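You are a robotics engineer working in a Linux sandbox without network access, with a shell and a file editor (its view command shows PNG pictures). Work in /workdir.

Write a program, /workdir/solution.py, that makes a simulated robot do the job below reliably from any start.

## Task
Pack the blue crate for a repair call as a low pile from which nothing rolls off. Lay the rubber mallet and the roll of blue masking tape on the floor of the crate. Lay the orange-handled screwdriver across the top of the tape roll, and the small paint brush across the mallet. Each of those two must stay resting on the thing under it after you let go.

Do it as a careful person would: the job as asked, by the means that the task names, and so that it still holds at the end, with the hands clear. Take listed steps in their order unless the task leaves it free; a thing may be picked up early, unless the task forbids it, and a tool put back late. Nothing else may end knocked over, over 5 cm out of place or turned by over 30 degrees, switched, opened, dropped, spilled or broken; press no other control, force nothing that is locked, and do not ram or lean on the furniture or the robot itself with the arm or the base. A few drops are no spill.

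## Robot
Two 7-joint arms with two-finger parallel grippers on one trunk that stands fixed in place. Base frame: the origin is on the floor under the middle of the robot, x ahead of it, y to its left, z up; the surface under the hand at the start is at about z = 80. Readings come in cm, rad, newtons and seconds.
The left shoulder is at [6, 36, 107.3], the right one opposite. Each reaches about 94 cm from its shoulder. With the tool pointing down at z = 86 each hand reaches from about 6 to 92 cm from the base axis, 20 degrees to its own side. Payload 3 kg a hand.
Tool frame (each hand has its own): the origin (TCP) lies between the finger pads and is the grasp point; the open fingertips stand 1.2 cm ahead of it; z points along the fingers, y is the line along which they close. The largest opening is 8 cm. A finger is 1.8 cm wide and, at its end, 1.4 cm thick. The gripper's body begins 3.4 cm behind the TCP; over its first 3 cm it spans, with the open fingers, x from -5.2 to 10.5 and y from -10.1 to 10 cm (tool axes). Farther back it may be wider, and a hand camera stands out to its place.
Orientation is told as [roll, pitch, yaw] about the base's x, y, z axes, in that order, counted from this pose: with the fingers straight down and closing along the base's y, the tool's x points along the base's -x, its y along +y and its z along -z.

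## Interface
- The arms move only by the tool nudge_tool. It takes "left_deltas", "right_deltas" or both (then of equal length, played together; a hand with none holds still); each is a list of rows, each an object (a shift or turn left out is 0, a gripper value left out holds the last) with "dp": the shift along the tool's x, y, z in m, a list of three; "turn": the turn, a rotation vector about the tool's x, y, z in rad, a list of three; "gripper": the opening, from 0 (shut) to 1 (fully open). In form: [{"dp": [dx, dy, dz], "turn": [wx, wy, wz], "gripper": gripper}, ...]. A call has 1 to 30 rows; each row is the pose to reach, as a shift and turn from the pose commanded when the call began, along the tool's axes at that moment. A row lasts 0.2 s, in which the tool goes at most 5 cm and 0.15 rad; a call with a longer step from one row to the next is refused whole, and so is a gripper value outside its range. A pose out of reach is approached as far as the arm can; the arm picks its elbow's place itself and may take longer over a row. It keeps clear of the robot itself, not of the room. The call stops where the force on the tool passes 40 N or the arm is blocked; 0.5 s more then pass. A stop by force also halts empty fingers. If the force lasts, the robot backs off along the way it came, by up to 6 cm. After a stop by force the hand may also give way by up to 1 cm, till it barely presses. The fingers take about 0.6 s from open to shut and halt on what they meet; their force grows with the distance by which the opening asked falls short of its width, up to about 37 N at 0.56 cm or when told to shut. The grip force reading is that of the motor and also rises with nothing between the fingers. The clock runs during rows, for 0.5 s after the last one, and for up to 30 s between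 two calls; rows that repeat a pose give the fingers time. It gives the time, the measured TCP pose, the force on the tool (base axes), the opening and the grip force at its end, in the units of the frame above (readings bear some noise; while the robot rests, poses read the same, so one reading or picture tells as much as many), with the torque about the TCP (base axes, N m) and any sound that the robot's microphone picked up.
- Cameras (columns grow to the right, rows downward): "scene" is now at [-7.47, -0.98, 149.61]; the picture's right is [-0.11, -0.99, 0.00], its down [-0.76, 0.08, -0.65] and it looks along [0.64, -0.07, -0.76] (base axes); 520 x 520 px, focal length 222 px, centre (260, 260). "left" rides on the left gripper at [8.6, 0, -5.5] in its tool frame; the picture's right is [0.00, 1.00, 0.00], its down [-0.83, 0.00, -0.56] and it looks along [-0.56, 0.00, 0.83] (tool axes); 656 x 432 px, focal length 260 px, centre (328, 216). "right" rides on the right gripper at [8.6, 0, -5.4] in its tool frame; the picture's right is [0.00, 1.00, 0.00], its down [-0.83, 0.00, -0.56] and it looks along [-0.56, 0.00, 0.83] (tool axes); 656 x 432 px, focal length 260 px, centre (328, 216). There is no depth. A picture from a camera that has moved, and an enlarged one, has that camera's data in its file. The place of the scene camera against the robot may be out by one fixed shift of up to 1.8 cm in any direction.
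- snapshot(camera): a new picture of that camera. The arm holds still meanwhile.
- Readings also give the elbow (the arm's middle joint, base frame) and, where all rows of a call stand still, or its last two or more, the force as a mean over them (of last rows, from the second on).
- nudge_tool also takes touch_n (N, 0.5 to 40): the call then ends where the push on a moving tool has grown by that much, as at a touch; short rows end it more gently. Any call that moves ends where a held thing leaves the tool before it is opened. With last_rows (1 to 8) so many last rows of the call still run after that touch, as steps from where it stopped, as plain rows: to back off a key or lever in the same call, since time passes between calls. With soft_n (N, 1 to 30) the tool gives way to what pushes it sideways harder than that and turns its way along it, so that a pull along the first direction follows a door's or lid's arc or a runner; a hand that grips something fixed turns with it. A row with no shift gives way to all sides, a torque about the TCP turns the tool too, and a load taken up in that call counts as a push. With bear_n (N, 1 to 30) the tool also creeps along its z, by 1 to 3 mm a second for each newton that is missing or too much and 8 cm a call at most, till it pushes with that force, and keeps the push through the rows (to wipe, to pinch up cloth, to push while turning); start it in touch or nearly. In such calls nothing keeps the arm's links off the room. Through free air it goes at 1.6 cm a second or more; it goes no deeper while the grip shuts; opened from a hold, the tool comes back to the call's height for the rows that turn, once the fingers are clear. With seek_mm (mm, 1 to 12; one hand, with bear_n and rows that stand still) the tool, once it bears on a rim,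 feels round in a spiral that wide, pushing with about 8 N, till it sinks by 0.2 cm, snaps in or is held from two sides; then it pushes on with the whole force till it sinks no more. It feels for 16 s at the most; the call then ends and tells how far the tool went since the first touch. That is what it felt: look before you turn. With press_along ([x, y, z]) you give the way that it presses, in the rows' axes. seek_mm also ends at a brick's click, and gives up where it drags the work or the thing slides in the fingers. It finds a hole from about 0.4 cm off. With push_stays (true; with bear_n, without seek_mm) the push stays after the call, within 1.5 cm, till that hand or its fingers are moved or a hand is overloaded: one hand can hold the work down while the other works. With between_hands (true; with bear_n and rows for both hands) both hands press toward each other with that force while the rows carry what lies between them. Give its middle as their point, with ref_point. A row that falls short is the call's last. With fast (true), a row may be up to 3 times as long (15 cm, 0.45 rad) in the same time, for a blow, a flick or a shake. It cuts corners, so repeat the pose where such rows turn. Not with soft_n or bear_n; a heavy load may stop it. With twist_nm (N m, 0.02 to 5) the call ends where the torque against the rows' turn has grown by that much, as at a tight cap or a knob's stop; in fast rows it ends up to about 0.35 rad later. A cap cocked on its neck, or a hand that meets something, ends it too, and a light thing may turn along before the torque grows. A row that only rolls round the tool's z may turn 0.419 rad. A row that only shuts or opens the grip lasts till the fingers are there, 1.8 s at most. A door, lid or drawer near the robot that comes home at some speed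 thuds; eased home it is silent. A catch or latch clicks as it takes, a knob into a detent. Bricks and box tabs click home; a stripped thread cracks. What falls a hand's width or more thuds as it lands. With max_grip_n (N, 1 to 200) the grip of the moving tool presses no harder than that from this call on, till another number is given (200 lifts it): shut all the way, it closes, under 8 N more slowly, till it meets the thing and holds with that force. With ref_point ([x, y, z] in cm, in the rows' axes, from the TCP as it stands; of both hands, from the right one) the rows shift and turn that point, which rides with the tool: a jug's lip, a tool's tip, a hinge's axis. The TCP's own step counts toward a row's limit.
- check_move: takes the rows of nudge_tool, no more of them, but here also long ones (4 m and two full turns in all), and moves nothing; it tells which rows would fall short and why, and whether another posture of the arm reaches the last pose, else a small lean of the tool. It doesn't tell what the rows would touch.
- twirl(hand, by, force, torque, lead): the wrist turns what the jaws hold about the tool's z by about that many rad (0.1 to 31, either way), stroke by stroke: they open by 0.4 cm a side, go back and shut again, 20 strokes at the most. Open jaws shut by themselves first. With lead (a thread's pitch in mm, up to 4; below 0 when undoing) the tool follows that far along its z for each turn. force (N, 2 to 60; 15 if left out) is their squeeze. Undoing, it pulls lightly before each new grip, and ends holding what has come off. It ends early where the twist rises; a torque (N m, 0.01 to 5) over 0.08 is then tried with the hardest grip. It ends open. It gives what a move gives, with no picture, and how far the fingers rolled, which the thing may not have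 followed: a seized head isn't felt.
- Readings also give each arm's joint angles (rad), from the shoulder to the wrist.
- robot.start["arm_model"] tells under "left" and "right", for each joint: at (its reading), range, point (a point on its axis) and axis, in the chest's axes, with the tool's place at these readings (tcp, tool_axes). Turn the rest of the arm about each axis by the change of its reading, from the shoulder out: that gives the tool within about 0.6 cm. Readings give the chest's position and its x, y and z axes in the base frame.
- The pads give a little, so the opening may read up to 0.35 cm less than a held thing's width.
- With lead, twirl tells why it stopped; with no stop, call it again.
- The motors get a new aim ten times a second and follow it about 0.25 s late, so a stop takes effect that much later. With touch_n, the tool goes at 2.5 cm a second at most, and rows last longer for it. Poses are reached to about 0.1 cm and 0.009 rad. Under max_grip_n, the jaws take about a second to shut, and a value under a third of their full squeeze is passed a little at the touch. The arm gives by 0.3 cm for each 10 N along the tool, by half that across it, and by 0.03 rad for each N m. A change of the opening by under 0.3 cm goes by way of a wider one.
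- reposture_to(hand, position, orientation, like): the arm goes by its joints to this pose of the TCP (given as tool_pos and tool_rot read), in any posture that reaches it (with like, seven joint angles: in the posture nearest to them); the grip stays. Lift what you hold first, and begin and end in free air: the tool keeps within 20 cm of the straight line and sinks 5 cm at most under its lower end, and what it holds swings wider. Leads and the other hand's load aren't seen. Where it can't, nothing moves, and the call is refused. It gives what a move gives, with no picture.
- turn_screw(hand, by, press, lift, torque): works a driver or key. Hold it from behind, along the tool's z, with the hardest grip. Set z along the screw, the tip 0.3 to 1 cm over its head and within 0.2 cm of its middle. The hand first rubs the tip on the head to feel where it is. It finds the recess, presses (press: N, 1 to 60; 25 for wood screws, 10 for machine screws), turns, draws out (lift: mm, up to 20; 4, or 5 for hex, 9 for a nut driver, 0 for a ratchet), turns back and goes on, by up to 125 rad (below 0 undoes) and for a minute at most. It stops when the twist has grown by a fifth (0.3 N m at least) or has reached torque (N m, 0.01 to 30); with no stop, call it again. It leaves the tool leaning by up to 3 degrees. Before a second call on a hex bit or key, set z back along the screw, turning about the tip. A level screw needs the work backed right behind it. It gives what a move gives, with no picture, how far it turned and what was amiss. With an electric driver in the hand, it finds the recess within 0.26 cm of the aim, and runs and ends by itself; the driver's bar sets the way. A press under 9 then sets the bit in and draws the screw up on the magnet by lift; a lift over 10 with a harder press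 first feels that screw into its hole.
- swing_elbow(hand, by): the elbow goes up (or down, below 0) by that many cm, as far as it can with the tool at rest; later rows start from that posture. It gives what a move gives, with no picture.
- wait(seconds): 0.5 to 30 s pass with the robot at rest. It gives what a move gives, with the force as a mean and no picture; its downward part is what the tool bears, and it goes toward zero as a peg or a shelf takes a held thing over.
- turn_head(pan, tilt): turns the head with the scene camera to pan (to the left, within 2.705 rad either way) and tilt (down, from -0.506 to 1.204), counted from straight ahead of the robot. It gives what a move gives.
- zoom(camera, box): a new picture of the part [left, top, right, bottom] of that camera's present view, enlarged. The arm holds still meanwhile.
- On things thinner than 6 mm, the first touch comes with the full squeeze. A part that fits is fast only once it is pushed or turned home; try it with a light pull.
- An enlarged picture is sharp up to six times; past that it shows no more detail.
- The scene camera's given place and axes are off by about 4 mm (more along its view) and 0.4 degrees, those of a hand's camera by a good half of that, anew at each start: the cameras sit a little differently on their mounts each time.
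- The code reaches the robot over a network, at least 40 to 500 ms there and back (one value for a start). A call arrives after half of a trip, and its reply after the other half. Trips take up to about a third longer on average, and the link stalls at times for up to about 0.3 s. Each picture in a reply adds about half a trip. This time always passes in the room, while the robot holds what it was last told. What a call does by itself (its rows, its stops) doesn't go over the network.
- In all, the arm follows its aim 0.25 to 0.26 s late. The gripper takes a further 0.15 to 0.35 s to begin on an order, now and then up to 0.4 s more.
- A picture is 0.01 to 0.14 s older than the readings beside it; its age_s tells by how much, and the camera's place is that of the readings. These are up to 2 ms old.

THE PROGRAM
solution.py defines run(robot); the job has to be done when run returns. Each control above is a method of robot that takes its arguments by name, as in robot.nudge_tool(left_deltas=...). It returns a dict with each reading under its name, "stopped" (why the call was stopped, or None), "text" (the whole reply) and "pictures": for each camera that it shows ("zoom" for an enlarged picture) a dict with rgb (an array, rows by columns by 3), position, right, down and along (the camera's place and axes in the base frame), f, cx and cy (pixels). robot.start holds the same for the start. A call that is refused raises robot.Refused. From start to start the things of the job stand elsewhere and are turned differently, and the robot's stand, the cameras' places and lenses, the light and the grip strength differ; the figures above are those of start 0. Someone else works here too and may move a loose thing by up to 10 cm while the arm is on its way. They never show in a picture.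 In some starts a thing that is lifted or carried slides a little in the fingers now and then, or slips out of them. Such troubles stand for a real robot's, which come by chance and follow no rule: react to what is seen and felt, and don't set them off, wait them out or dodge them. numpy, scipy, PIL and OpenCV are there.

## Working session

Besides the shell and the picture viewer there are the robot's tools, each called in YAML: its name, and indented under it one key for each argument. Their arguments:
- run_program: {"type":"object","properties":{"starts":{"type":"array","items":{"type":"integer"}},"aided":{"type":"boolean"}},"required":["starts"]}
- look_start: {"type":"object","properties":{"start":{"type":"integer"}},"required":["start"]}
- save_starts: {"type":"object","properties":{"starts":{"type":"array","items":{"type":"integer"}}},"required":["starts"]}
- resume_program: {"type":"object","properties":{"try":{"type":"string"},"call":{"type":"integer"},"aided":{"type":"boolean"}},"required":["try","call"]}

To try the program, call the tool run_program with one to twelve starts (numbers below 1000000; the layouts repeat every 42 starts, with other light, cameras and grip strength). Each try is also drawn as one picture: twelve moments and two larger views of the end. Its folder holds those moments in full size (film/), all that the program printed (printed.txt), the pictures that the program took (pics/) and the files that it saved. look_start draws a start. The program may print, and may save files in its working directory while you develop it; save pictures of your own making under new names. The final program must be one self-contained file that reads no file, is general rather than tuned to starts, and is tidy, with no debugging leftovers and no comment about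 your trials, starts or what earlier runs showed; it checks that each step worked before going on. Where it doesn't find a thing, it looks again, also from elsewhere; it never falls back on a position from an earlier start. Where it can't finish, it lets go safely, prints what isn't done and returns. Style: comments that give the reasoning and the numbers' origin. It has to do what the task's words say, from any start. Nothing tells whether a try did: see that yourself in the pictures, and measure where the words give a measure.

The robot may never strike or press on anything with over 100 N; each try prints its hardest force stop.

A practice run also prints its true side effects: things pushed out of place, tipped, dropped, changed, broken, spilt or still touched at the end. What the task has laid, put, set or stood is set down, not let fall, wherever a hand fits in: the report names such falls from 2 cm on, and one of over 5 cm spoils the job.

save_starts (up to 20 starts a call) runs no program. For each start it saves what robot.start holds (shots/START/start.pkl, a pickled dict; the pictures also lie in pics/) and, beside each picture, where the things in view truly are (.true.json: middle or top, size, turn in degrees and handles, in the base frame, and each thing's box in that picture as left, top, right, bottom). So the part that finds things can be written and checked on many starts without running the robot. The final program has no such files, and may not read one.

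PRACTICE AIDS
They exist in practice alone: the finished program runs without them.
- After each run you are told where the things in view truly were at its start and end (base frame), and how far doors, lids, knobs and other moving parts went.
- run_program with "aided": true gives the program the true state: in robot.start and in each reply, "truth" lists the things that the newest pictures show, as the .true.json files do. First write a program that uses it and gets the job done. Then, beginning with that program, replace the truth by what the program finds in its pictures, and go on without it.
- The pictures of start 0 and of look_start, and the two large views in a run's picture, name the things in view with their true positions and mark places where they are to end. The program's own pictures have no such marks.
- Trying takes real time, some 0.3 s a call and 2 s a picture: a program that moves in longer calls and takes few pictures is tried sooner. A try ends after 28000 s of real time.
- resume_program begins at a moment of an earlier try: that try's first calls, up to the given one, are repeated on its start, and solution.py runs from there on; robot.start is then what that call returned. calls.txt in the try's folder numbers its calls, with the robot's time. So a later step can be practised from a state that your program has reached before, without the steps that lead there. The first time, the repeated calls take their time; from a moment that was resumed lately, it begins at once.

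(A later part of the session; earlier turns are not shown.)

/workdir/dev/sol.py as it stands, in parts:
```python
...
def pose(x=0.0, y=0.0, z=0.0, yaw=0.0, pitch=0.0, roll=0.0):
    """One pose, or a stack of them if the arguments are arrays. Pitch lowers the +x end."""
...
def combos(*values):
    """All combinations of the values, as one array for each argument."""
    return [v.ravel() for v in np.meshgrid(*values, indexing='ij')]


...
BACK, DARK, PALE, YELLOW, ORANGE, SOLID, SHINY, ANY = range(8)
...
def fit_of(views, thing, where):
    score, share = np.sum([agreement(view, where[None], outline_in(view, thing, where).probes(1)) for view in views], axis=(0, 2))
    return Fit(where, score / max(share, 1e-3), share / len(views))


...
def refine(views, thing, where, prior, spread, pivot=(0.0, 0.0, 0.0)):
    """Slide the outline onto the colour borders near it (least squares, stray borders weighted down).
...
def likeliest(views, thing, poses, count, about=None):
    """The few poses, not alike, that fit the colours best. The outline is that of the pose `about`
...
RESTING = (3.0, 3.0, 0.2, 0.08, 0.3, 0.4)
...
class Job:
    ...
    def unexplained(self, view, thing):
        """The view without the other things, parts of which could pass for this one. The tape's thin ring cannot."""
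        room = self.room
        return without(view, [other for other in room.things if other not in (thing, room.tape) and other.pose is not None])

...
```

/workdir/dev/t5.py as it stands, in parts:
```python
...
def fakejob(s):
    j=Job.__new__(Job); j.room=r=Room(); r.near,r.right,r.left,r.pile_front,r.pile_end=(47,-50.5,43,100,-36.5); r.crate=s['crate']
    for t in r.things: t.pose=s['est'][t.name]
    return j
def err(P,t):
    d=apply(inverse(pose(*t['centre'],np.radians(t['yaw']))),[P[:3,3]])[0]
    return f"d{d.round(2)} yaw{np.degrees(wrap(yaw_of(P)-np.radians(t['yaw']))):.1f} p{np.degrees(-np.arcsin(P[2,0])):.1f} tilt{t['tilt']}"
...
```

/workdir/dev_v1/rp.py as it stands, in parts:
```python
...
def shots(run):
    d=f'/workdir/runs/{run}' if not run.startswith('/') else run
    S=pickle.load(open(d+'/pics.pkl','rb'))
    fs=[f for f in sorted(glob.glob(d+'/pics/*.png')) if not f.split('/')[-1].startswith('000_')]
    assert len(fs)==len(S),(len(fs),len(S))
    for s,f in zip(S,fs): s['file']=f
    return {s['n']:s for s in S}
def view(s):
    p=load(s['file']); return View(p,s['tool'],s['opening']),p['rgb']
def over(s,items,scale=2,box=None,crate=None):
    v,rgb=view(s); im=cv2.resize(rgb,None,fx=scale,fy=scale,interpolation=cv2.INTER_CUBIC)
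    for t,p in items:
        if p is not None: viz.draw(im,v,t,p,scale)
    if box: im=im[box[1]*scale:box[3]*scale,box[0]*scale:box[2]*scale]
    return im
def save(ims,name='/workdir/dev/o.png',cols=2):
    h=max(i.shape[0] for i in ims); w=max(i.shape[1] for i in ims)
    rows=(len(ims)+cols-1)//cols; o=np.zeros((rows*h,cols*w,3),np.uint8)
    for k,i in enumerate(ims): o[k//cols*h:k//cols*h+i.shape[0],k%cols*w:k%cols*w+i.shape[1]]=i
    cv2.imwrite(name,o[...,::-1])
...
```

```bash
cd /workdir/runs; grep -vE " crate | below " 013_start9/log.txt | cut -c1-190 | head -110
```

```text
[9 14s]  see mallet True q0.63/1.00 n9 (82.14,25.28,82.00 y-96.2 p-1.6 r-0.3) ERR s0.04 l-0.15 y0.8 tz82.9 tilt0
[9 14s]  see tape True q0.96/1.00 n9 (59.08,10.09,81.24 y7.4 p-0.0 r0.0) ERR s-0.22 l-0.05 y0.0 tz81.2 tilt0
[9 14s]  see screwdriver True q0.52/1.00 n9 (91.78,-51.97,81.37 y-178.3 p2.5 r0.1) ERR s-0.08 l0.07 y-0.3 tz81.5 tilt0
[9 14s]  see brush True q0.73/1.00 n9 (71.28,-49.70,80.60 y-19.9 p0.8 r-0.0) ERR s-0.17 l-0.17 y0.1 tz80.6 tilt0
[9 14s] ADVANCE mallet
[10 31s] PICK mallet left c3.7 o5.0 tilt5 (81.34,17.84,82.50 y-96.1 p-5.0 r-0.3) at [7.5 0.  0.3] stop (70.00,11.50,82.10 y-66.2 p-3.4 r-0.0)
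[13 37s]  see mallet True q0.86/0.65 n1 (82.23,25.19,82.09 y-97.1 p-1.2 r-0.3) ERR s0.12 l-0.05 y-0.1 tz82.9 tilt0
[16 44s]  see mallet True q0.87/0.50 n1 (82.21,25.19,82.10 y-96.9 p-2.7 r-0.4) ERR s0.12 l-0.08 y0.1 tz82.9 tilt0
[19 50s]  gripped 2.26 (-7.49,-0.14,0.11 y0.1 p3.6 r-0.1)
[23 57s]  held mallet (-7.68,-0.05,0.09 y-0.0 p3.5 r-0.0) open2.26 ERR s-0.00 l-0.05 y-0.5 tz99.5 tilt1
[26 64s]  held mallet (-7.58,-0.07,0.09 y0.0 p3.5 r-0.1) open2.26 ERR s0.04 l-0.05 y0.1 tz85.4 tilt1
[28 68s]    stop  [73.06, 4.64, 82.96] [-1.1, -0.1, -2.6]
[28 68s]  down (70.00,11.50,82.10 y-66.2 p-3.4 r-0.0) dz0.03
[33 76s]  see mallet True q0.83/0.62 n1 (70.09,11.51,82.09 y-66.5 p-2.0 r-0.4) ERR s0.07 l-0.05 y-0.5 tz82.9 tilt0
[33 76s] ADVANCE mallet
[34 83s] PICK mallet right c1.3 o5.0 tilt7 (72.55,5.84,82.60 y-66.6 p1.5 r6.5) at [6.2 0.  0.3] stop None
[37 90s]  see mallet True q0.88/0.73 n1 (70.07,11.29,82.10 y-66.4 p-1.7 r-0.3) ERR s0.27 l-0.15 y-0.4 tz82.9 tilt0
[40 97s]  see mallet True q0.87/0.52 n1 (70.07,11.31,82.09 y-66.2 p-2.9 r-0.3) ERR s0.26 l-0.15 y-0.2 tz82.9 tilt0
[43 103s]  gripped 2.29 (-6.18,-0.12,-0.67 y0.2 p-3.3 r-7.0)
[47 113s]  held mallet (-5.94,-0.16,-0.75 y0.4 p-4.5 r-7.0) open2.29 ERR s0.61 l-0.12 y0.6 tz110.8 tilt2
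[49 115s]  held mallet (-6.07,-0.15,-0.76 y0.3 p-4.5 r-7.0) open2.29 ERR s0.43 l-0.12 y-0.4 tz99.7 tilt1
[52 122s]  held mallet (-6.03,-0.20,-0.78 y0.3 p-4.9 r-7.1) open2.29 ERR s0.43 l-0.18 y-0.4 tz86.1 tilt1
[54 127s]    stop  [82.31, -21.7, 83.29] [-0.5, -0.3, -3.7]
[54 127s]  down (76.74,-19.48,82.70 y-22.2 p-3.4 r-0.0) dz-0.06
[61 136s]  see mallet True q0.81/0.85 n1 (76.71,-19.49,82.68 y-22.2 p-0.8 r0.1) ERR s0.39 l-0.14 y0.8 tz83.5 tilt0
[61 136s] ADVANCE tape
[61 136s] PICK tape right c0.3 o4.4 tilt7 (58.47,14.75,81.55 y7.4 p6.9 r0.0) at [0.  4.7 0.3] stop None
[64 142s]  see tape True q0.99/1.00 n1 (59.37,9.93,81.25 y6.3 p0.0 r-0.0) ERR s0.09 l-0.16 y0.0 tz81.2 tilt0
[67 149s]  see tape True q1.00/0.83 n1 (59.38,9.95,81.25 y5.5 p-0.1 r-0.0) ERR s0.11 l-0.13 y0.0 tz81.2 tilt0
[70 155s]  gripped 1.55 (0.01,-4.74,-0.35 y0.0 p-6.8 r0.0)
[73 162s]    stop stopped in row 8 (right hand): the held thing left the tool; the commanded pose is now the measured one [61.65, 6.25, 104.03] [0.4, -0.8, 0.7]
[73 162s] SETBACK the tape slipped out of the fingers
[73 162s] ADVANCE tape
[73 162s] FIND tape
[79 171s]  see tape True q0.97/1.00 n3 (58.68,9.74,81.25 y108.6 p-0.1 r0.0) ERR s0.10 l-0.15 y0.0 tz81.2 tilt0
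[79 171s] PICK tape right c0.4 o4.4 tilt7 (54.22,8.24,81.55 y108.6 p6.8 r0.0) at [-0.   4.7  0.3] stop None
[82 176s]  see tape True q0.99/1.00 n1 (58.74,9.96,81.24 y107.2 p0.1 r0.0) ERR s0.13 l0.08 y0.0 tz81.2 tilt0
[85 183s]  see tape True q1.00/0.83 n1 (58.73,9.98,81.24 y105.5 p-0.1 r-0.0) ERR s0.11 l0.10 y0.0 tz81.2 tilt0
[88 189s]  gripped 1.85 (0.03,-4.70,-0.22 y0.1 p-6.8 r-0.1)
[90 193s] SETBACK the tape slipped out of the fingers
[90 193s] ADVANCE tape
[90 193s] FIND tape
[96 203s]  see tape True q0.97/1.00 n3 (59.10,9.43,81.25 y84.3 p0.0 r0.0) ERR s0.09 l-0.17 y0.0 tz81.2 tilt0
[96 203s] PICK tape right c0.4 o4.4 tilt7 (57.43,5.03,81.55 y159.3 p6.9 r0.0) at [0.  4.7 0.3] stop None
[99 210s]  see tape True q0.99/1.00 n1 (59.04,9.70,81.23 y85.7 p0.1 r-0.1) ERR s0.04 l0.10 y0.0 tz81.2 tilt0
[102 217s]  see tape True q1.00/0.82 n1 (58.99,9.71,81.23 y87.6 p-0.0 r-0.0) ERR s-0.01 l0.11 y0.0 tz81.2 tilt0
[105 223s]  gripped 1.74 (0.08,-4.69,-0.38 y-0.3 p-6.7 r-0.1)
[110 239s]  held tape (-0.01,-4.69,-0.38 y-0.4 p-7.6 r-0.2) open1.68 ERR s-0.05 l0.10 y0.0 tz110.1 tilt1
[112 241s]  held tape (-0.03,-4.70,-0.37 y-0.4 p-7.3 r-0.2) open1.68 ERR s-0.03 l0.09 y0.0 tz99.1 tilt0
[115 249s]  held tape (0.01,-4.70,-0.37 y-0.4 p-7.3 r-0.2) open1.68 ERR s-0.07 l0.09 y0.0 tz84.3 tilt0
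[117 253s]    stop  [72.63, -25.95, 82.31] [-0.2, -0.3, -1.3]
[117 253s]  down (67.96,-25.80,81.85 y-90.5 p-0.0 r0.0) dz0.07
[124 265s]  see tape True q0.95/0.89 n1 (67.93,-25.90,81.84 y-86.8 p0.3 r-0.0) ERR s-0.07 l0.09 y0.0 tz81.8 tilt0
[124 265s] ADVANCE screwdriver
[124 265s] PICK screwdriver right c8.4 o3.2 tilt15 (87.20,-52.16,81.86 y0.8 p-14.0 r4.5) at [4.6 0.  0.7] stop (62.00,7.50,81.30 y-178.3 p2.3 r0.0)
[127 271s]  see screwdriver True q0.81/1.00 n1 (91.72,-52.04,81.29 y-178.7 p2.5 r-0.0) ERR s-0.02 l0.14 y-0.7 tz81.5 tilt0
[130 278s]  see screwdriver True q0.81/0.98 n1 (91.56,-52.06,81.28 y-178.7 p2.1 r-0.0) ERR s0.14 l0.15 y-0.7 tz81.5 tilt0
[133 284s]  gripped 0.47 (4.37,0.02,-1.54 y179.8 p-11.4 r-0.0)
[137 294s]  held screwdriver (4.57,-0.08,-1.46 y-179.5 p-9.9 r-0.0) open0.49 ERR s0.02 l0.09 y0.4 tz99.0 tilt11
[141 303s]  held screwdriver (4.72,-0.05,-1.31 y-179.6 p-7.8 r-0.1) open0.49 ERR s-0.12 l0.11 y0.4 tz83.4 tilt12
[143 307s]    stop  [57.11, 7.39, 81.83] [0.6, 1.0, 0.5]
[143 307s]  down (62.00,7.50,81.30 y-178.3 p2.3 r0.0) dz0.06
[148 315s]  see screwdriver True q0.82/1.00 n1 (61.87,7.16,81.29 y-179.4 p2.9 r-0.1) ERR s-0.07 l0.14 y-0.4 tz81.5 tilt0
[148 315s] ADVANCE screwdriver
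[148 315s] PICK screwdriver right c0.1 o5.9 tilt1 (66.85,7.22,81.75 y0.6 p-0.6 r0.1) at [-5.  -0.   0.2] stop None
[151 318s]  see screwdriver True q0.82/0.82 n1 (61.91,7.14,81.31 y-179.0 p3.4 r0.0) ERR s-0.11 l0.16 y-0.0 tz81.5 tilt0
[154 325s]  see screwdriver True q0.89/0.77 n1 (61.90,7.17,81.29 y-179.4 p2.7 r-0.0) ERR s-0.09 l0.14 y-0.4 tz81.5 tilt0
[157 331s]  gripped 3.21 (-4.92,0.06,-0.38 y179.5 p2.4 r-0.0)
[161 342s]  held screwdriver (-5.07,-0.05,-0.36 y179.2 p2.1 r-0.1) open3.21 ERR s0.06 l0.11 y-0.7 tz110.5 tilt7
[163 344s]  held screwdriver (-5.04,-0.00,-0.41 y178.7 p2.7 r-0.1) open3.21 ERR s0.03 l0.07 y-1.3 tz99.2 tilt7
[166 351s]  held screwdriver (-4.94,-0.03,-0.54 y178.6 p4.5 r-0.1) open3.21 ERR s-0.11 l0.03 y-1.6 tz86.7 tilt7
[168 355s]    stop  [66.35, -24.87, 84.77] [-0.4, -0.4, -0.2]
[168 355s]  down (70.65,-27.19,84.04 y-30.0 p4.0 r-9.1) dz0.21
[175 368s]  see screwdriver True q0.72/0.83 n1 (71.79,-27.60,81.93 y-28.8 p2.4 r0.0) ERR s0.26 l-0.08 y1.2 tz84.0 tilt22
[175 368s] ADVANCE screwdriver
[175 368s] PICK screwdriver right c0.9 o5.9 tilt0 (67.41,-25.20,82.34 y151.2 p-0.1 r-0.0) at [-5.   0.   0.2] stop None
[178 376s]  see screwdriver True q0.74/0.88 n1 (71.01,-26.81,81.89 y-29.0 p17.9 r0.5) ERR s-0.81 l0.21 y1.0 tz84.0 tilt22
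[181 383s]  see screwdriver True q0.68/0.80 n1 (70.62,-26.67,82.05 y-28.8 p16.4 r0.5) ERR s-1.21 l0.14 y1.2 tz84.0 tilt22
[183 387s]    stop  [66.29, -24.18, 84.32] [0.4, 0.3, 0.1]
[183 387s] SETBACK the hand touched something on its way down to the screwdriver
[185 392s] ADVANCE screwdriver
[185 392s] PICK screwdriver right c0.7 o5.9 tilt15 (66.48,-24.37,83.66 y151.3 p-14.2 r3.9) at [-5.   0.   0.2] stop None
[188 394s]  see screwdriver True q0.69/0.66 n1 (71.00,-26.83,81.92 y-29.1 p18.1 r0.6) ERR s-0.85 l0.28 y0.9 tz84.0 tilt22
[191 401s]  see screwdriver True q0.64/0.76 n1 (70.40,-26.63,82.17 y-29.3 p15.5 r1.1) ERR s-1.47 l0.15 y0.7 tz84.0 tilt22
[193 405s]    stop  [66.35, -24.32, 84.78] [0.4, -0.3, -0.1]
[193 405s] SETBACK the hand touched something on its way down to the screwdriver
[195 409s] ADVANCE screwdriver
[195 409s] PICK screwdriver right c0.6 o5.9 tilt14 (66.26,-24.29,83.70 y150.8 p-13.2 r3.3) at [-5.   0.   0.2] stop None
[198 411s]  see screwdriver True q0.70/0.65 n1 (71.18,-26.82,81.96 y-29.2 p17.9 r1.4) ERR s-0.74 l0.24 y0.8 tz84.0 tilt22
[201 417s]  see screwdriver True q0.66/0.77 n1 (70.53,-26.64,82.21 y-29.4 p15.1 r1.8) ERR s-1.39 l0.07 y0.6 tz84.0 tilt22
[203 422s]    stop  [66.3, -24.3, 84.71] [0.3, -0.2, 0.2]
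[203 422s] SETBACK the hand touched something on its way down to the screwdriver
[205 426s] ADVANCE screwdriver
[205 426s] PICK screwdriver right c0.6 o5.9 tilt13 (66.38,-24.29,83.71 y150.7 p-12.8 r2.6) at [-5.  -0.   0.2] stop None
[208 428s]  see screwdriver True q0.69/0.66 n1 (71.23,-26.83,82.02 y-29.2 p17.7 r2.0) ERR s-0.69 l0.25 y0.8 tz84.0 tilt22
[211 435s]  see screwdriver True q0.66/0.76 n1 (70.66,-26.63,82.25 y-29.2 p15.1 r2.4) ERR s-1.29 l0.15 y0.8 tz84.0 tilt22
[213 439s]    stop  [66.49, -24.34, 84.69] [-0.3, 0.6, 0.2]
[213 439s] SETBACK the hand touched something on its way down to the screwdriver
[215 443s] ADVANCE screwdriver
[215 443s] PICK screwdriver right c0.6 o5.9 tilt13 (66.49,-24.29,83.74 y150.9 p-12.8 r2.0) at [-5.  -0.   0.2] stop None
[218 445s]  see screwdriver True q0.70/0.68 n1 (71.23,-26.76,82.09 y-29.0 p17.1 r2.6) ERR s-0.76 l0.18 y1.0 tz84.0 tilt22
[221 452s]  see screwdriver True q0.65/0.76 n1 (70.70,-26.58,82.30 y-29.2 p14.7 r2.8) ERR s-1.31 l0.07 y0.8 tz84.0 tilt22
[223 456s]    stop  [66.53, -24.33, 84.61] [0.1, 0.4, -0.5]
[223 456s] SETBACK the hand touched something on its way down to the screwdriver
[225 460s] ADVANCE screwdriver
[225 460s] PICK screwdriver right c0.6 o5.9 tilt12 (66.52,-24.25,83.76 y150.9 p-12.4 r1.6) at [-5.   0.   0.2] stop None
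[228 462s]  see screwdriver True q0.69/0.68 n1 (71.30,-26.74,82.13 y-29.1 p16.9 r3.0) ERR s-0.71 l0.24 y0.9 tz84.0 tilt22
[231 469s]  see screwdriver True q0.67/0.74 n1 (70.83,-26.55,82.32 y-29.0 p14.5 r3.0) ERR s-1.22 l0.16 y1.0 tz84.0 tilt22
[233 473s]    stop  [66.75, -24.17, 84.62] [-0.2, 0.0, -0.1]
[233 473s] SETBACK the hand touched something on its way down to the screwdriver
```

```bash
cd /workdir/dev; grep -E "^\[(16[0-9]|17[0-5]) " ../runs/013_start9/log.txt | cut -c1-170; python3 - <<'EOF'
from rp import *
S=shots('013_start9'); ims=[]
for n in sorted(S):
    if 160<n<182:
        s=S[n]; print(n,s['truth'].get('screwdriver'),s['truth'].get('tape',{}).get('centre')); ims.append(view(s)[1])
save(ims[1:7],cols=2)
EOF
```

```text
[161 342s]  crate (76.09,-23.17,80.60 y179.0 p-0.0 r0.0) ERR s-0.01 l0.13 y0.0 tz87.5 tilt0
[161 342s]  held screwdriver (-5.07,-0.05,-0.36 y179.2 p2.1 r-0.1) open3.21 ERR s0.06 l0.11 y-0.7 tz110.5 tilt7
[163 344s]  held screwdriver (-5.04,-0.00,-0.41 y178.7 p2.7 r-0.1) open3.21 ERR s0.03 l0.07 y-1.3 tz99.2 tilt7
[163 344s]  below tape (68.12,-25.73,81.84 y-86.8 p0.3 r-0.0) ERR s0.02 l-0.14 y0.0 tz81.8 tilt0
[166 351s]  held screwdriver (-4.94,-0.03,-0.54 y178.6 p4.5 r-0.1) open3.21 ERR s-0.11 l0.03 y-1.6 tz86.7 tilt7
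[166 351s]  below tape (68.06,-25.69,81.84 y-86.8 p0.2 r-0.0) ERR s0.08 l-0.09 y0.0 tz81.8 tilt0
[168 355s]    stop  [66.35, -24.87, 84.77] [-0.4, -0.4, -0.2]
[168 355s]  down (70.65,-27.19,84.04 y-30.0 p4.0 r-9.1) dz0.21
[175 368s]  crate (76.38,-23.47,80.60 y179.0 p-0.0 r0.0) ERR s0.29 l-0.17 y0.0 tz87.5 tilt0
[175 368s]  see screwdriver True q0.72/0.83 n1 (71.79,-27.60,81.93 y-28.8 p2.4 r0.0) ERR s0.26 l-0.08 y1.2 tz84.0 tilt22
[175 368s] ADVANCE screwdriver
[175 368s] PICK screwdriver right c0.9 o5.9 tilt0 (67.41,-25.20,82.34 y151.2 p-0.1 r-0.0) at [-5.   0.   0.2] stop None
161 {'name': 'cross screwdriver', 'centre': [70.4, -27.5, 110.5], 'size': [20.4, 3.4, 3.1], 'yaw': -30.0, 'tilt': 7, 'foot_top_z': [108.5, 112.5], 'handles': [[65.6, -24.6, 110.6]]} [68.0, -25.8, 81.8]
163 {'name': 'cross screwdriver', 'centre': [70.3, -27.4, 99.2], 'size': [20.4, 3.4, 3.1], 'yaw': -29.0, 'tilt': 7, 'foot_top_z': [97.2, 101.3], 'handles': [[65.4, -24.6, 99.4]]} [68.0, -25.8, 81.8]
166 {'name': 'cross screwdriver', 'centre': [70.7, -27.1, 86.7], 'size': [20.4, 3.4, 3.1], 'yaw': -29.0, 'tilt': 7, 'foot_top_z': [84.7, 88.7], 'handles': [[65.8, -24.4, 86.8]]} [68.0, -25.8, 81.8]
173 {'name': 'cross screwdriver', 'centre': [71.6, -27.4, 84.0], 'size': [20.4, 3.4, 3.1], 'yaw': -30.0, 'tilt': 22, 'foot_top_z': [81.2, 86.8], 'handles': [[66.7, -24.6, 84.3]]} [68.5, -25.1, 81.8]
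175 {'name': 'cross screwdriver', 'centre': [71.6, -27.4, 84.0], 'size': [20.4, 3.4, 3.1], 'yaw': -30.0, 'tilt': 22, 'foot_top_z': [81.2, 86.8], 'handles': [[66.7, -24.6, 84.3]]} [68.5, -25.1, 81.8]
178 {'name': 'cross screwdriver', 'centre': [71.6, -27.4, 84.0], 'size': [20.4, 3.4, 3.1], 'yaw': -30.0, 'tilt': 22, 'foot_top_z': [81.2, 86.8], 'handles': [[66.7, -24.6, 84.3]]} [68.5, -25.1, 81.8]
181 {'name': 'cross screwdriver', 'centre': [71.6, -27.4, 84.0], 'size': [20.4, 3.4, 3.1], 'yaw': -30.0, 'tilt': 22, 'foot_top_z': [81.2, 86.8], 'handles': [[66.7, -24.6, 84.3]]} [68.5, -25.1, 81.8]
```

View /workdir/dev/o.png

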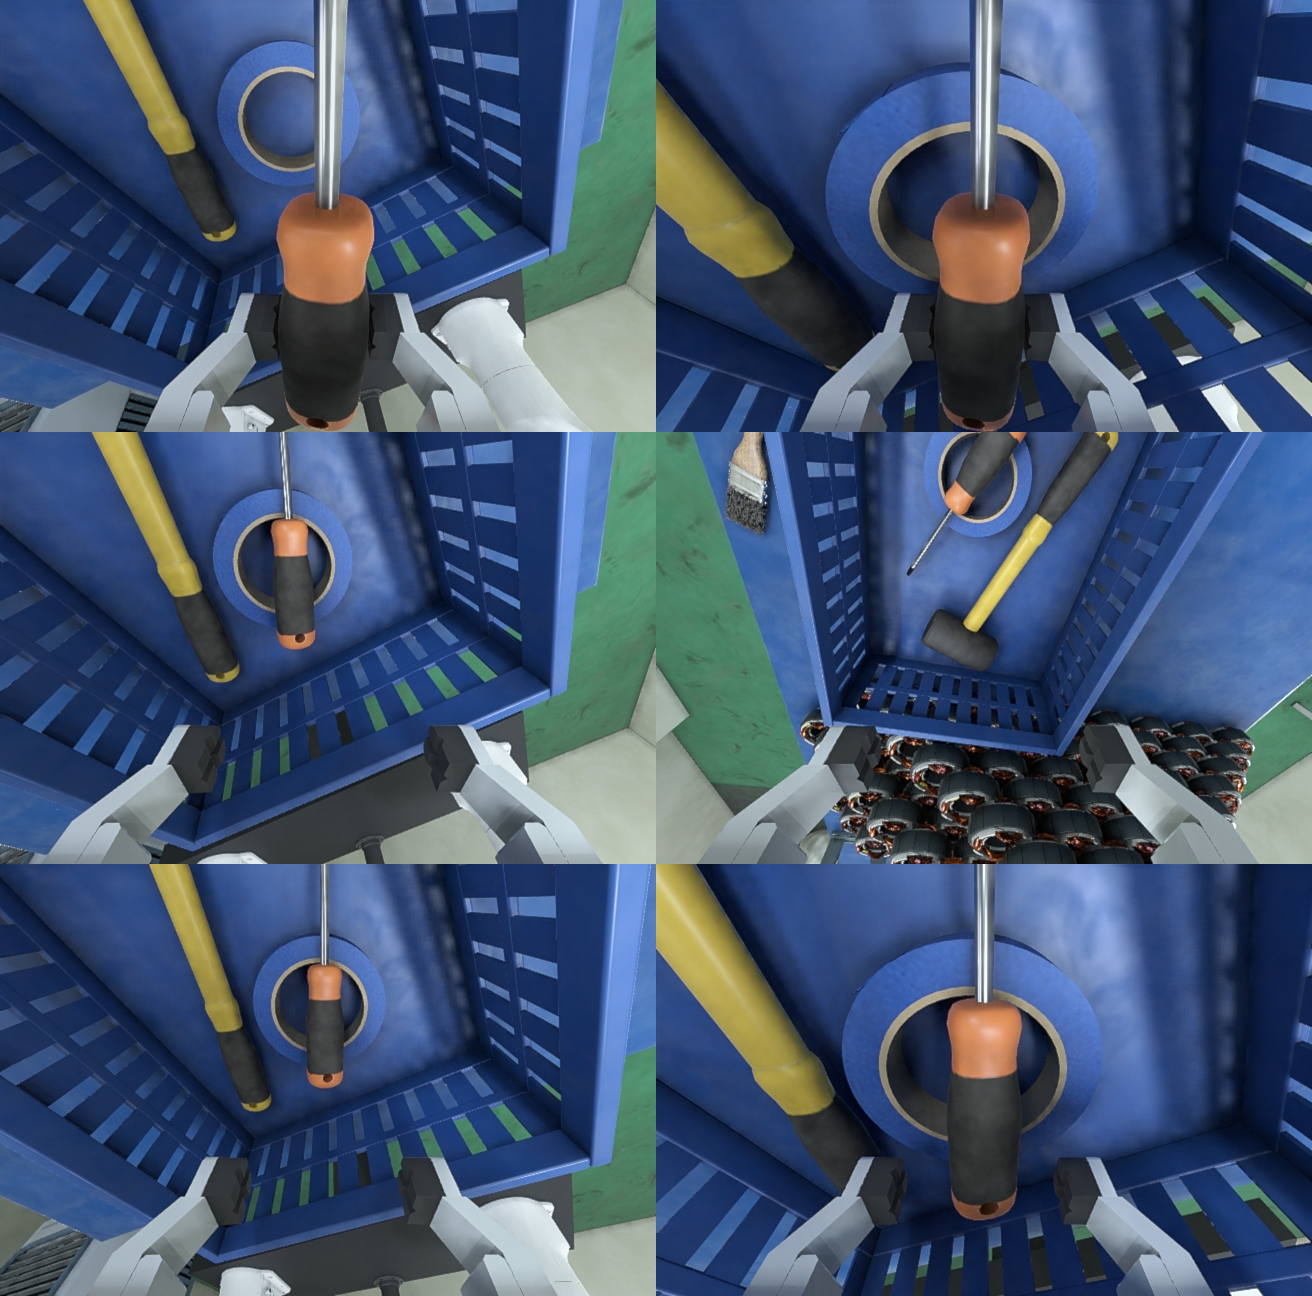

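```bash
cd /workdir/dev; python3 - <<'EOF'
from t5 import *
S=shots('013_start9'); s=S[175]; j=fakejob(s); t=j.room.screwdriver; last=t.pose
print(err(last,s['truth']['screwdriver']))
views=[j.unexplained(view(S[n])[0],t) for n in (173,175)]
x, y, yaw, pitch = combos(np.arange(-1.5, 1.6, 0.5), np.arange(-1.0, 1.1, 0.5), (-0.12, 0, 0.12),np.arange(-0.45, 0.46, 0.15))
ims=[]
for g in likeliest(views,t,last@pose(x,y,0,yaw,pitch),2,last):
    f=refine(views,t,g,last,RESTING); print(f[1:],err(f.pose,s['truth']['screwdriver']),[fit_of([v],t,f.pose)[1:] for v in views])
ims+=[over(S[173],[(t,f.pose)],3,(230,0,430,240)),over(S[175],[(t,f.pose)],3,(220,0,420,240))]
for v,b in zip(views,((230,0,430,240),(220,0,420,240))):
    c=v.classes; ims.append(cv2.resize((np.dstack([c[ORANGE],c[DARK],c[BACK]])*v.open[...,None]*255).astype(np.uint8)[b[1]:b[3],b[0]:b[2]],None,fx=3,fy=3))
save(ims,cols=4)
EOF
grep -vE " crate " ../runs/013_start5/log.txt | cut -c1-170 | sed -n '/ADVANCE screwdriver/,/ADVANCE brush/p' | head -90
```

```text
d[-0.87 -0.32  0.25] yaw-0.2 p3.9 tilt22
(np.float64(0.6030065054709479), np.float64(0.79100327768394)) d[-0.01  0.08  0.1 ] yaw0.6 p6.5 tilt22 [(np.float64(0.5951859397075054), np.float64(0.7953405650226604)), (np.float64(0.6109133087005673), np.float64(0.7866659903452197))]
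(np.float64(0.6088121828279218), np.float64(0.7909445337066494)) d[-0.01  0.08  0.1 ] yaw0.6 p6.6 tilt22 [(np.float64(0.6059894605181484), np.float64(0.7936276228272846)), (np.float64(0.6116541211365797), np.float64(0.7882614445860143))]
[64 133s] ADVANCE screwdriver
[65 141s] STROKE screwdriver right c4.7 (91.94,-41.96,84.56 y135.0 p-0.0 r-34.4) (85.49,-41.96,84.56 y135.0 p-0.0 r-34.4)
[68 149s]  see screwdriver True q0.85/0.89 n1 (92.57,-45.96,81.35 y-65.3 p4.2 r0.1) ERR s0.09 l-0.19 y-0.3 tz81.5 tilt0
[71 155s]  see screwdriver True q0.91/0.79 n1 (92.54,-46.05,81.32 y-65.3 p2.6 r-0.0) ERR s0.16 l-0.25 y-0.3 tz81.5 tilt0
[73 161s]    stop  [91.93, -41.7, 84.6] [0.2, -0.6, -0.1]
[74 165s]  ended (85.52,-41.75,83.57 y136.0 p-0.0 r-34.4)
[78 171s]  see screwdriver True q0.84/0.78 n1 (90.18,-45.80,81.33 y-70.1 p4.2 r-0.2) ERR s0.18 l0.24 y2.9 tz81.5 tilt65
[78 171s] ADVANCE screwdriver
[78 171s] PICK screwdriver right c7.2 o5.9 tilt16 (87.68,-39.38,82.55 y111.0 p-8.7 r-13.5) at [-7.   0.   0.7] stop None
[81 174s]  see screwdriver True q0.82/0.66 n1 (90.21,-45.84,81.34 y-70.2 p3.9 r0.0) ERR s0.23 l0.26 y2.8 tz81.5 tilt65
[84 181s]  see screwdriver True q0.91/0.67 n1 (90.18,-45.79,81.39 y-70.0 p5.4 r-0.0) ERR s0.17 l0.24 y3.0 tz81.5 tilt65
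[87 187s]  gripped 3.27 (-6.98,0.02,-0.23 y179.9 p-4.4 r-0.1)
[88 188s]    stop  [87.79, -39.37, 84.68] [-0.7, 2.0, 10.6]
[88 188s] SETBACK the screwdriver slipped out of the fingers
[90 193s] ADVANCE screwdriver
[90 193s] FIND screwdriver
[96 203s]  see screwdriver True q0.68/1.00 n10 (90.02,-45.81,81.28 y-70.0 p1.7 r-0.1) ERR s0.17 l0.17 y2.0 tz81.5 tilt65
[96 203s] PICK screwdriver right c8.1 o5.9 tilt9 (87.52,-39.28,82.13 y-70.3 p-0.6 r9.0) at [-7.   0.   0.6] stop None
[99 207s]  see screwdriver True q0.84/1.00 n1 (89.99,-45.60,81.35 y-69.0 p3.1 r0.1) ERR s-0.03 l0.21 y3.0 tz81.5 tilt65
[102 214s]  see screwdriver True q0.82/1.00 n1 (89.95,-45.35,81.44 y-68.9 p4.8 r0.1) ERR s-0.29 l0.25 y3.1 tz81.5 tilt65
[105 220s]  gripped 3.28 (6.98,0.08,-0.89 y0.1 p1.7 r-0.1)
[109 229s]  held screwdriver (7.44,0.09,-0.36 y0.4 p-2.6 r-0.1) open3.28 ERR s0.21 l0.32 y2.2 tz109.7 tilt56
[111 231s]  held screwdriver (7.42,0.12,-0.26 y0.7 p-3.2 r-0.1) open3.28 ERR s0.26 l0.29 y2.5 tz98.1 tilt56
[111 231s]  below tape (69.50,-10.95,81.90 y48.2 p0.5 r0.3) ERR s-0.12 l-0.14 y0.0 tz81.8 tilt0
[114 237s]  held screwdriver (7.47,0.12,0.03 y0.7 p-5.2 r-0.1) open3.28 ERR s0.24 l0.32 y3.0 tz86.2 tilt56
[114 237s]  below tape (69.50,-10.95,81.90 y48.2 p0.5 r0.3) ERR s-0.12 l-0.14 y0.0 tz81.8 tilt0
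[116 241s]    stop  [65.8, -13.11, 85.3] [0.5, 0.1, 1.5]
[116 241s]  down (72.10,-9.46,84.04 y30.0 p4.0 r0.0) dz0.08
[123 249s]  see screwdriver True q0.72/1.00 n1 (71.33,-10.05,84.32 y31.7 p13.8 r1.0) ERR s-0.83 l0.29 y2.7 tz84.0 tilt65
[123 249s] ADVANCE screwdriver
[123 249s] PICK screwdriver right c0.4 o5.9 tilt17 (67.22,-12.54,85.70 y-147.8 p-11.6 r12.4) at [-5.   0.   0.2] stop None
[127 260s]  see screwdriver True q0.68/0.52 n1 (72.13,-9.33,84.09 y32.0 p5.8 r0.8) ERR s0.21 l0.53 y3.0 tz84.0 tilt65
[130 265s]  see screwdriver True q0.72/0.59 n1 (72.08,-9.48,84.13 y31.0 p7.9 r0.9) ERR s0.10 l0.43 y2.0 tz84.0 tilt65
[133 271s]  gripped 2.98 (-4.97,-0.09,-0.44 y-179.8 p2.3 r-0.1)
[137 280s]  held screwdriver (-5.30,-0.01,-0.59 y-179.9 p3.8 r-0.1) open2.98 ERR s0.30 l0.30 y3.4 tz109.4 tilt89
[139 282s]  held screwdriver (-5.26,-0.02,-0.58 y-179.9 p3.7 r-0.2) open2.98 ERR s0.32 l0.37 y3.9 tz98.4 tilt89
[139 282s]  below tape (69.55,-11.14,81.90 y48.3 p0.5 r0.3) ERR s-0.08 l-0.23 y0.0 tz81.8 tilt0
[142 288s]  held screwdriver (-5.43,-0.02,-0.37 y179.9 p0.2 r-0.2) open2.98 ERR s0.46 l0.28 y3.1 tz86.1 tilt89
[142 288s]  below tape (69.55,-11.10,81.91 y48.2 p0.5 r0.3) ERR s-0.08 l-0.19 y0.0 tz81.8 tilt0
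[143 290s]    stop  [68.85, -8.8, 86.04] [0.2, -0.4, -0.4]
[144 291s]    stop  [68.85, -8.81, 86.03] [0.3, -0.5, -0.6]
[144 291s]  down (70.32,-13.99,84.04 y-75.0 p4.0 r9.1) dz1.27
[151 301s]  see screwdriver True q0.64/1.00 n1 (70.78,-12.91,81.92 y-76.3 p3.6 r0.1) ERR s-0.69 l1.04 y1.7 tz83.7 tilt99
[151 301s] ADVANCE screwdriver
[151 301s] PICK screwdriver right c0.8 o5.9 tilt8 (69.60,-8.07,82.43 y103.7 p-8.2 r-0.1) at [-5.   0.   0.2] stop None
[154 308s]  see screwdriver True q0.70/0.74 n1 (70.06,-13.15,82.13 y-75.3 p18.4 r0.1) ERR s-0.61 l0.29 y2.7 tz83.7 tilt99
[157 315s]  see screwdriver True q0.68/0.76 n1 (70.07,-13.18,82.14 y-74.9 p22.3 r0.2) ERR s-0.57 l0.29 y3.1 tz83.7 tilt99
[159 318s]    stop  [68.78, -8.42, 84.44] [-0.2, -0.2, 0.2]
[159 318s] SETBACK the hand touched something on its way down to the screwdriver
[161 322s] ADVANCE mallet
[161 322s] PICK mallet right c2.5 o5.0 tilt8 (61.67,-23.39,83.15 y-83.6 p1.6 r-7.5) at [7.5 0.  0.3] stop None
[165 331s]  see mallet True q0.84/0.68 n1 (60.71,-15.53,82.70 y-83.7 p-3.5 r-0.3) ERR s0.03 l0.00 y0.3 tz83.5 tilt0
[168 338s]  see mallet True q0.79/0.49 n1 (60.77,-15.86,82.75 y-83.4 p-3.9 r-0.4) ERR s0.37 l0.03 y0.6 tz83.5 tilt0
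[171 343s]  gripped 2.29 (-7.42,0.13,-0.85 y-0.5 p-3.6 r6.8)
[175 349s]  held mallet (-6.00,0.11,-0.27 y-0.3 p-0.5 r6.9) open2.29 ERR s1.76 l0.03 y0.1 tz110.6 tilt1
[177 351s]  held mallet (-6.01,0.07,-0.28 y-0.4 p-0.7 r6.9) open2.29 ERR s1.80 l0.07 y-0.0 tz99.1 tilt5
[180 358s]  held mallet (-6.05,0.07,-0.27 y-0.5 p-1.0 r6.9) open2.29 ERR s1.78 l0.05 y-0.1 tz85.4 tilt4
[182 362s]    stop  [61.91, -23.76, 83.38] [-0.2, -0.7, -2.9]
[182 362s]  down (61.29,-17.77,82.70 y-83.8 p-3.4 r0.0) dz0.14
[189 373s]  see mallet True q0.83/0.82 n1 (60.83,-16.36,82.59 y-83.6 p-2.2 r-0.2) ERR s0.24 l-0.20 y0.4 tz83.5 tilt0
[189 373s] ADVANCE screwdriver
[189 373s] PICK screwdriver right c0.3 o5.9 tilt14 (68.86,-8.79,84.22 y104.3 p-13.1 r-4.4) at [-5.   0.   0.2] stop None
[192 380s]  see screwdriver True q0.68/0.71 n1 (70.14,-13.12,82.14 y-74.1 p18.1 r0.3) ERR s-0.61 l0.38 y3.9 tz83.7 tilt99
[195 385s]  see screwdriver True q0.69/0.75 n1 (70.11,-13.21,82.13 y-74.3 p22.1 r0.1) ERR s-0.53 l0.33 y3.7 tz83.7 tilt99
[197 390s]    stop  [68.78, -8.85, 84.83] [0.5, 0.3, 0.4]
[197 390s] SETBACK the hand touched something on its way down to the screwdriver
[199 394s] ADVANCE screwdriver
[199 394s] PICK screwdriver right c0.2 o5.9 tilt13 (68.88,-8.82,84.20 y105.7 p-13.0 r-0.1) at [-5.  -0.   0.2] stop None
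[202 396s]  see screwdriver True q0.67/0.70 n1 (70.15,-13.11,82.15 y-74.7 p18.6 r0.1) ERR s-0.62 l0.39 y3.3 tz83.7 tilt99
[205 402s]  see screwdriver True q0.69/0.74 n1 (70.10,-13.24,82.13 y-74.8 p22.1 r0.1) ERR s-0.50 l0.31 y3.2 tz83.7 tilt99
[207 406s]    stop  [68.9, -8.88, 84.52] [0.4, 0.0, 1.0]
[209 408s]  gripped 2.88 (-4.99,0.02,-1.48 y179.7 p9.2 r0.1)
[213 414s]  held screwdriver (-5.19,-0.02,0.32 y-180.0 p-10.4 r0.1) open2.92 ERR s0.04 l0.29 y1.8 tz111.1 tilt108
[215 416s]  held screwdriver (-5.30,-0.02,0.68 y180.0 p-13.8 r0.1) open2.92 ERR s0.35 l0.34 y1.6 tz98.5 tilt107
[215 416s]  below tape (69.60,-11.16,81.91 y48.3 p0.5 r0.3) ERR s-0.04 l-0.26 y0.0 tz81.8 tilt0
[218 423s]  held screwdriver (-5.29,0.00,0.78 y179.9 p-14.7 r0.1) open2.92 ERR s0.36 l0.21 y0.9 tz86.1 tilt107
[218 423s]  below tape (69.60,-11.20,81.93 y48.2 p0.6 r0.4) ERR s-0.05 l-0.29 y0.0 tz81.8 tilt0
[220 426s]    stop  [68.9, -9.01, 85.27] [-0.6, -0.3, -0.9]
[220 426s]  down (70.37,-14.09,84.04 y-75.0 p4.0 r9.1) dz0.28
[227 437s]  see screwdriver True q0.60/1.00 n1 (70.99,-12.97,81.91 y-75.6 p3.5 r0.1) ERR s-0.61 l1.05 y1.4 tz83.7 tilt100
[227 437s] ADVANCE screwdriver
[227 437s] PICK screwdriver right c1.1 o5.9 tilt8 (69.75,-8.15,82.42 y104.4 p-8.1 r-0.1) at [-5.   0.   0.2] stop None
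[230 443s]  see screwdriver True q0.69/0.73 n1 (70.26,-13.20,82.16 y-74.3 p18.4 r-0.1) ERR s-0.55 l0.29 y2.7 tz83.7 tilt100
[233 450s]  see screwdriver True q0.66/0.76 n1 (70.31,-13.23,82.17 y-74.0 p22.0 r0.0) ERR s-0.51 l0.33 y3.0 tz83.7 tilt100
[235 453s]    stop  [68.95, -8.41, 84.45] [0.3, 0.3, -0.1]
[235 453s] SETBACK the hand touched something on its way down to the screwdriver
[237 458s] ADVANCE screwdriver
[237 458s] PICK screwdriver right c0.2 o5.9 tilt13 (69.04,-8.84,84.23 y106.0 p-12.8 r-0.0) at [-5.   0.   0.2] stop None
[240 460s]  see screwdriver True q0.68/0.71 n1 (70.31,-13.13,82.19 y-74.0 p18.5 r0.1) ERR s-0.61 l0.36 y3.0 tz83.7 tilt100
[243 466s]  see screwdriver True q0.69/0.75 n1 (70.29,-13.26,82.17 y-74.1 p21.8 r0.1) ERR s-0.48 l0.31 y2.9 tz83.7 tilt100
```

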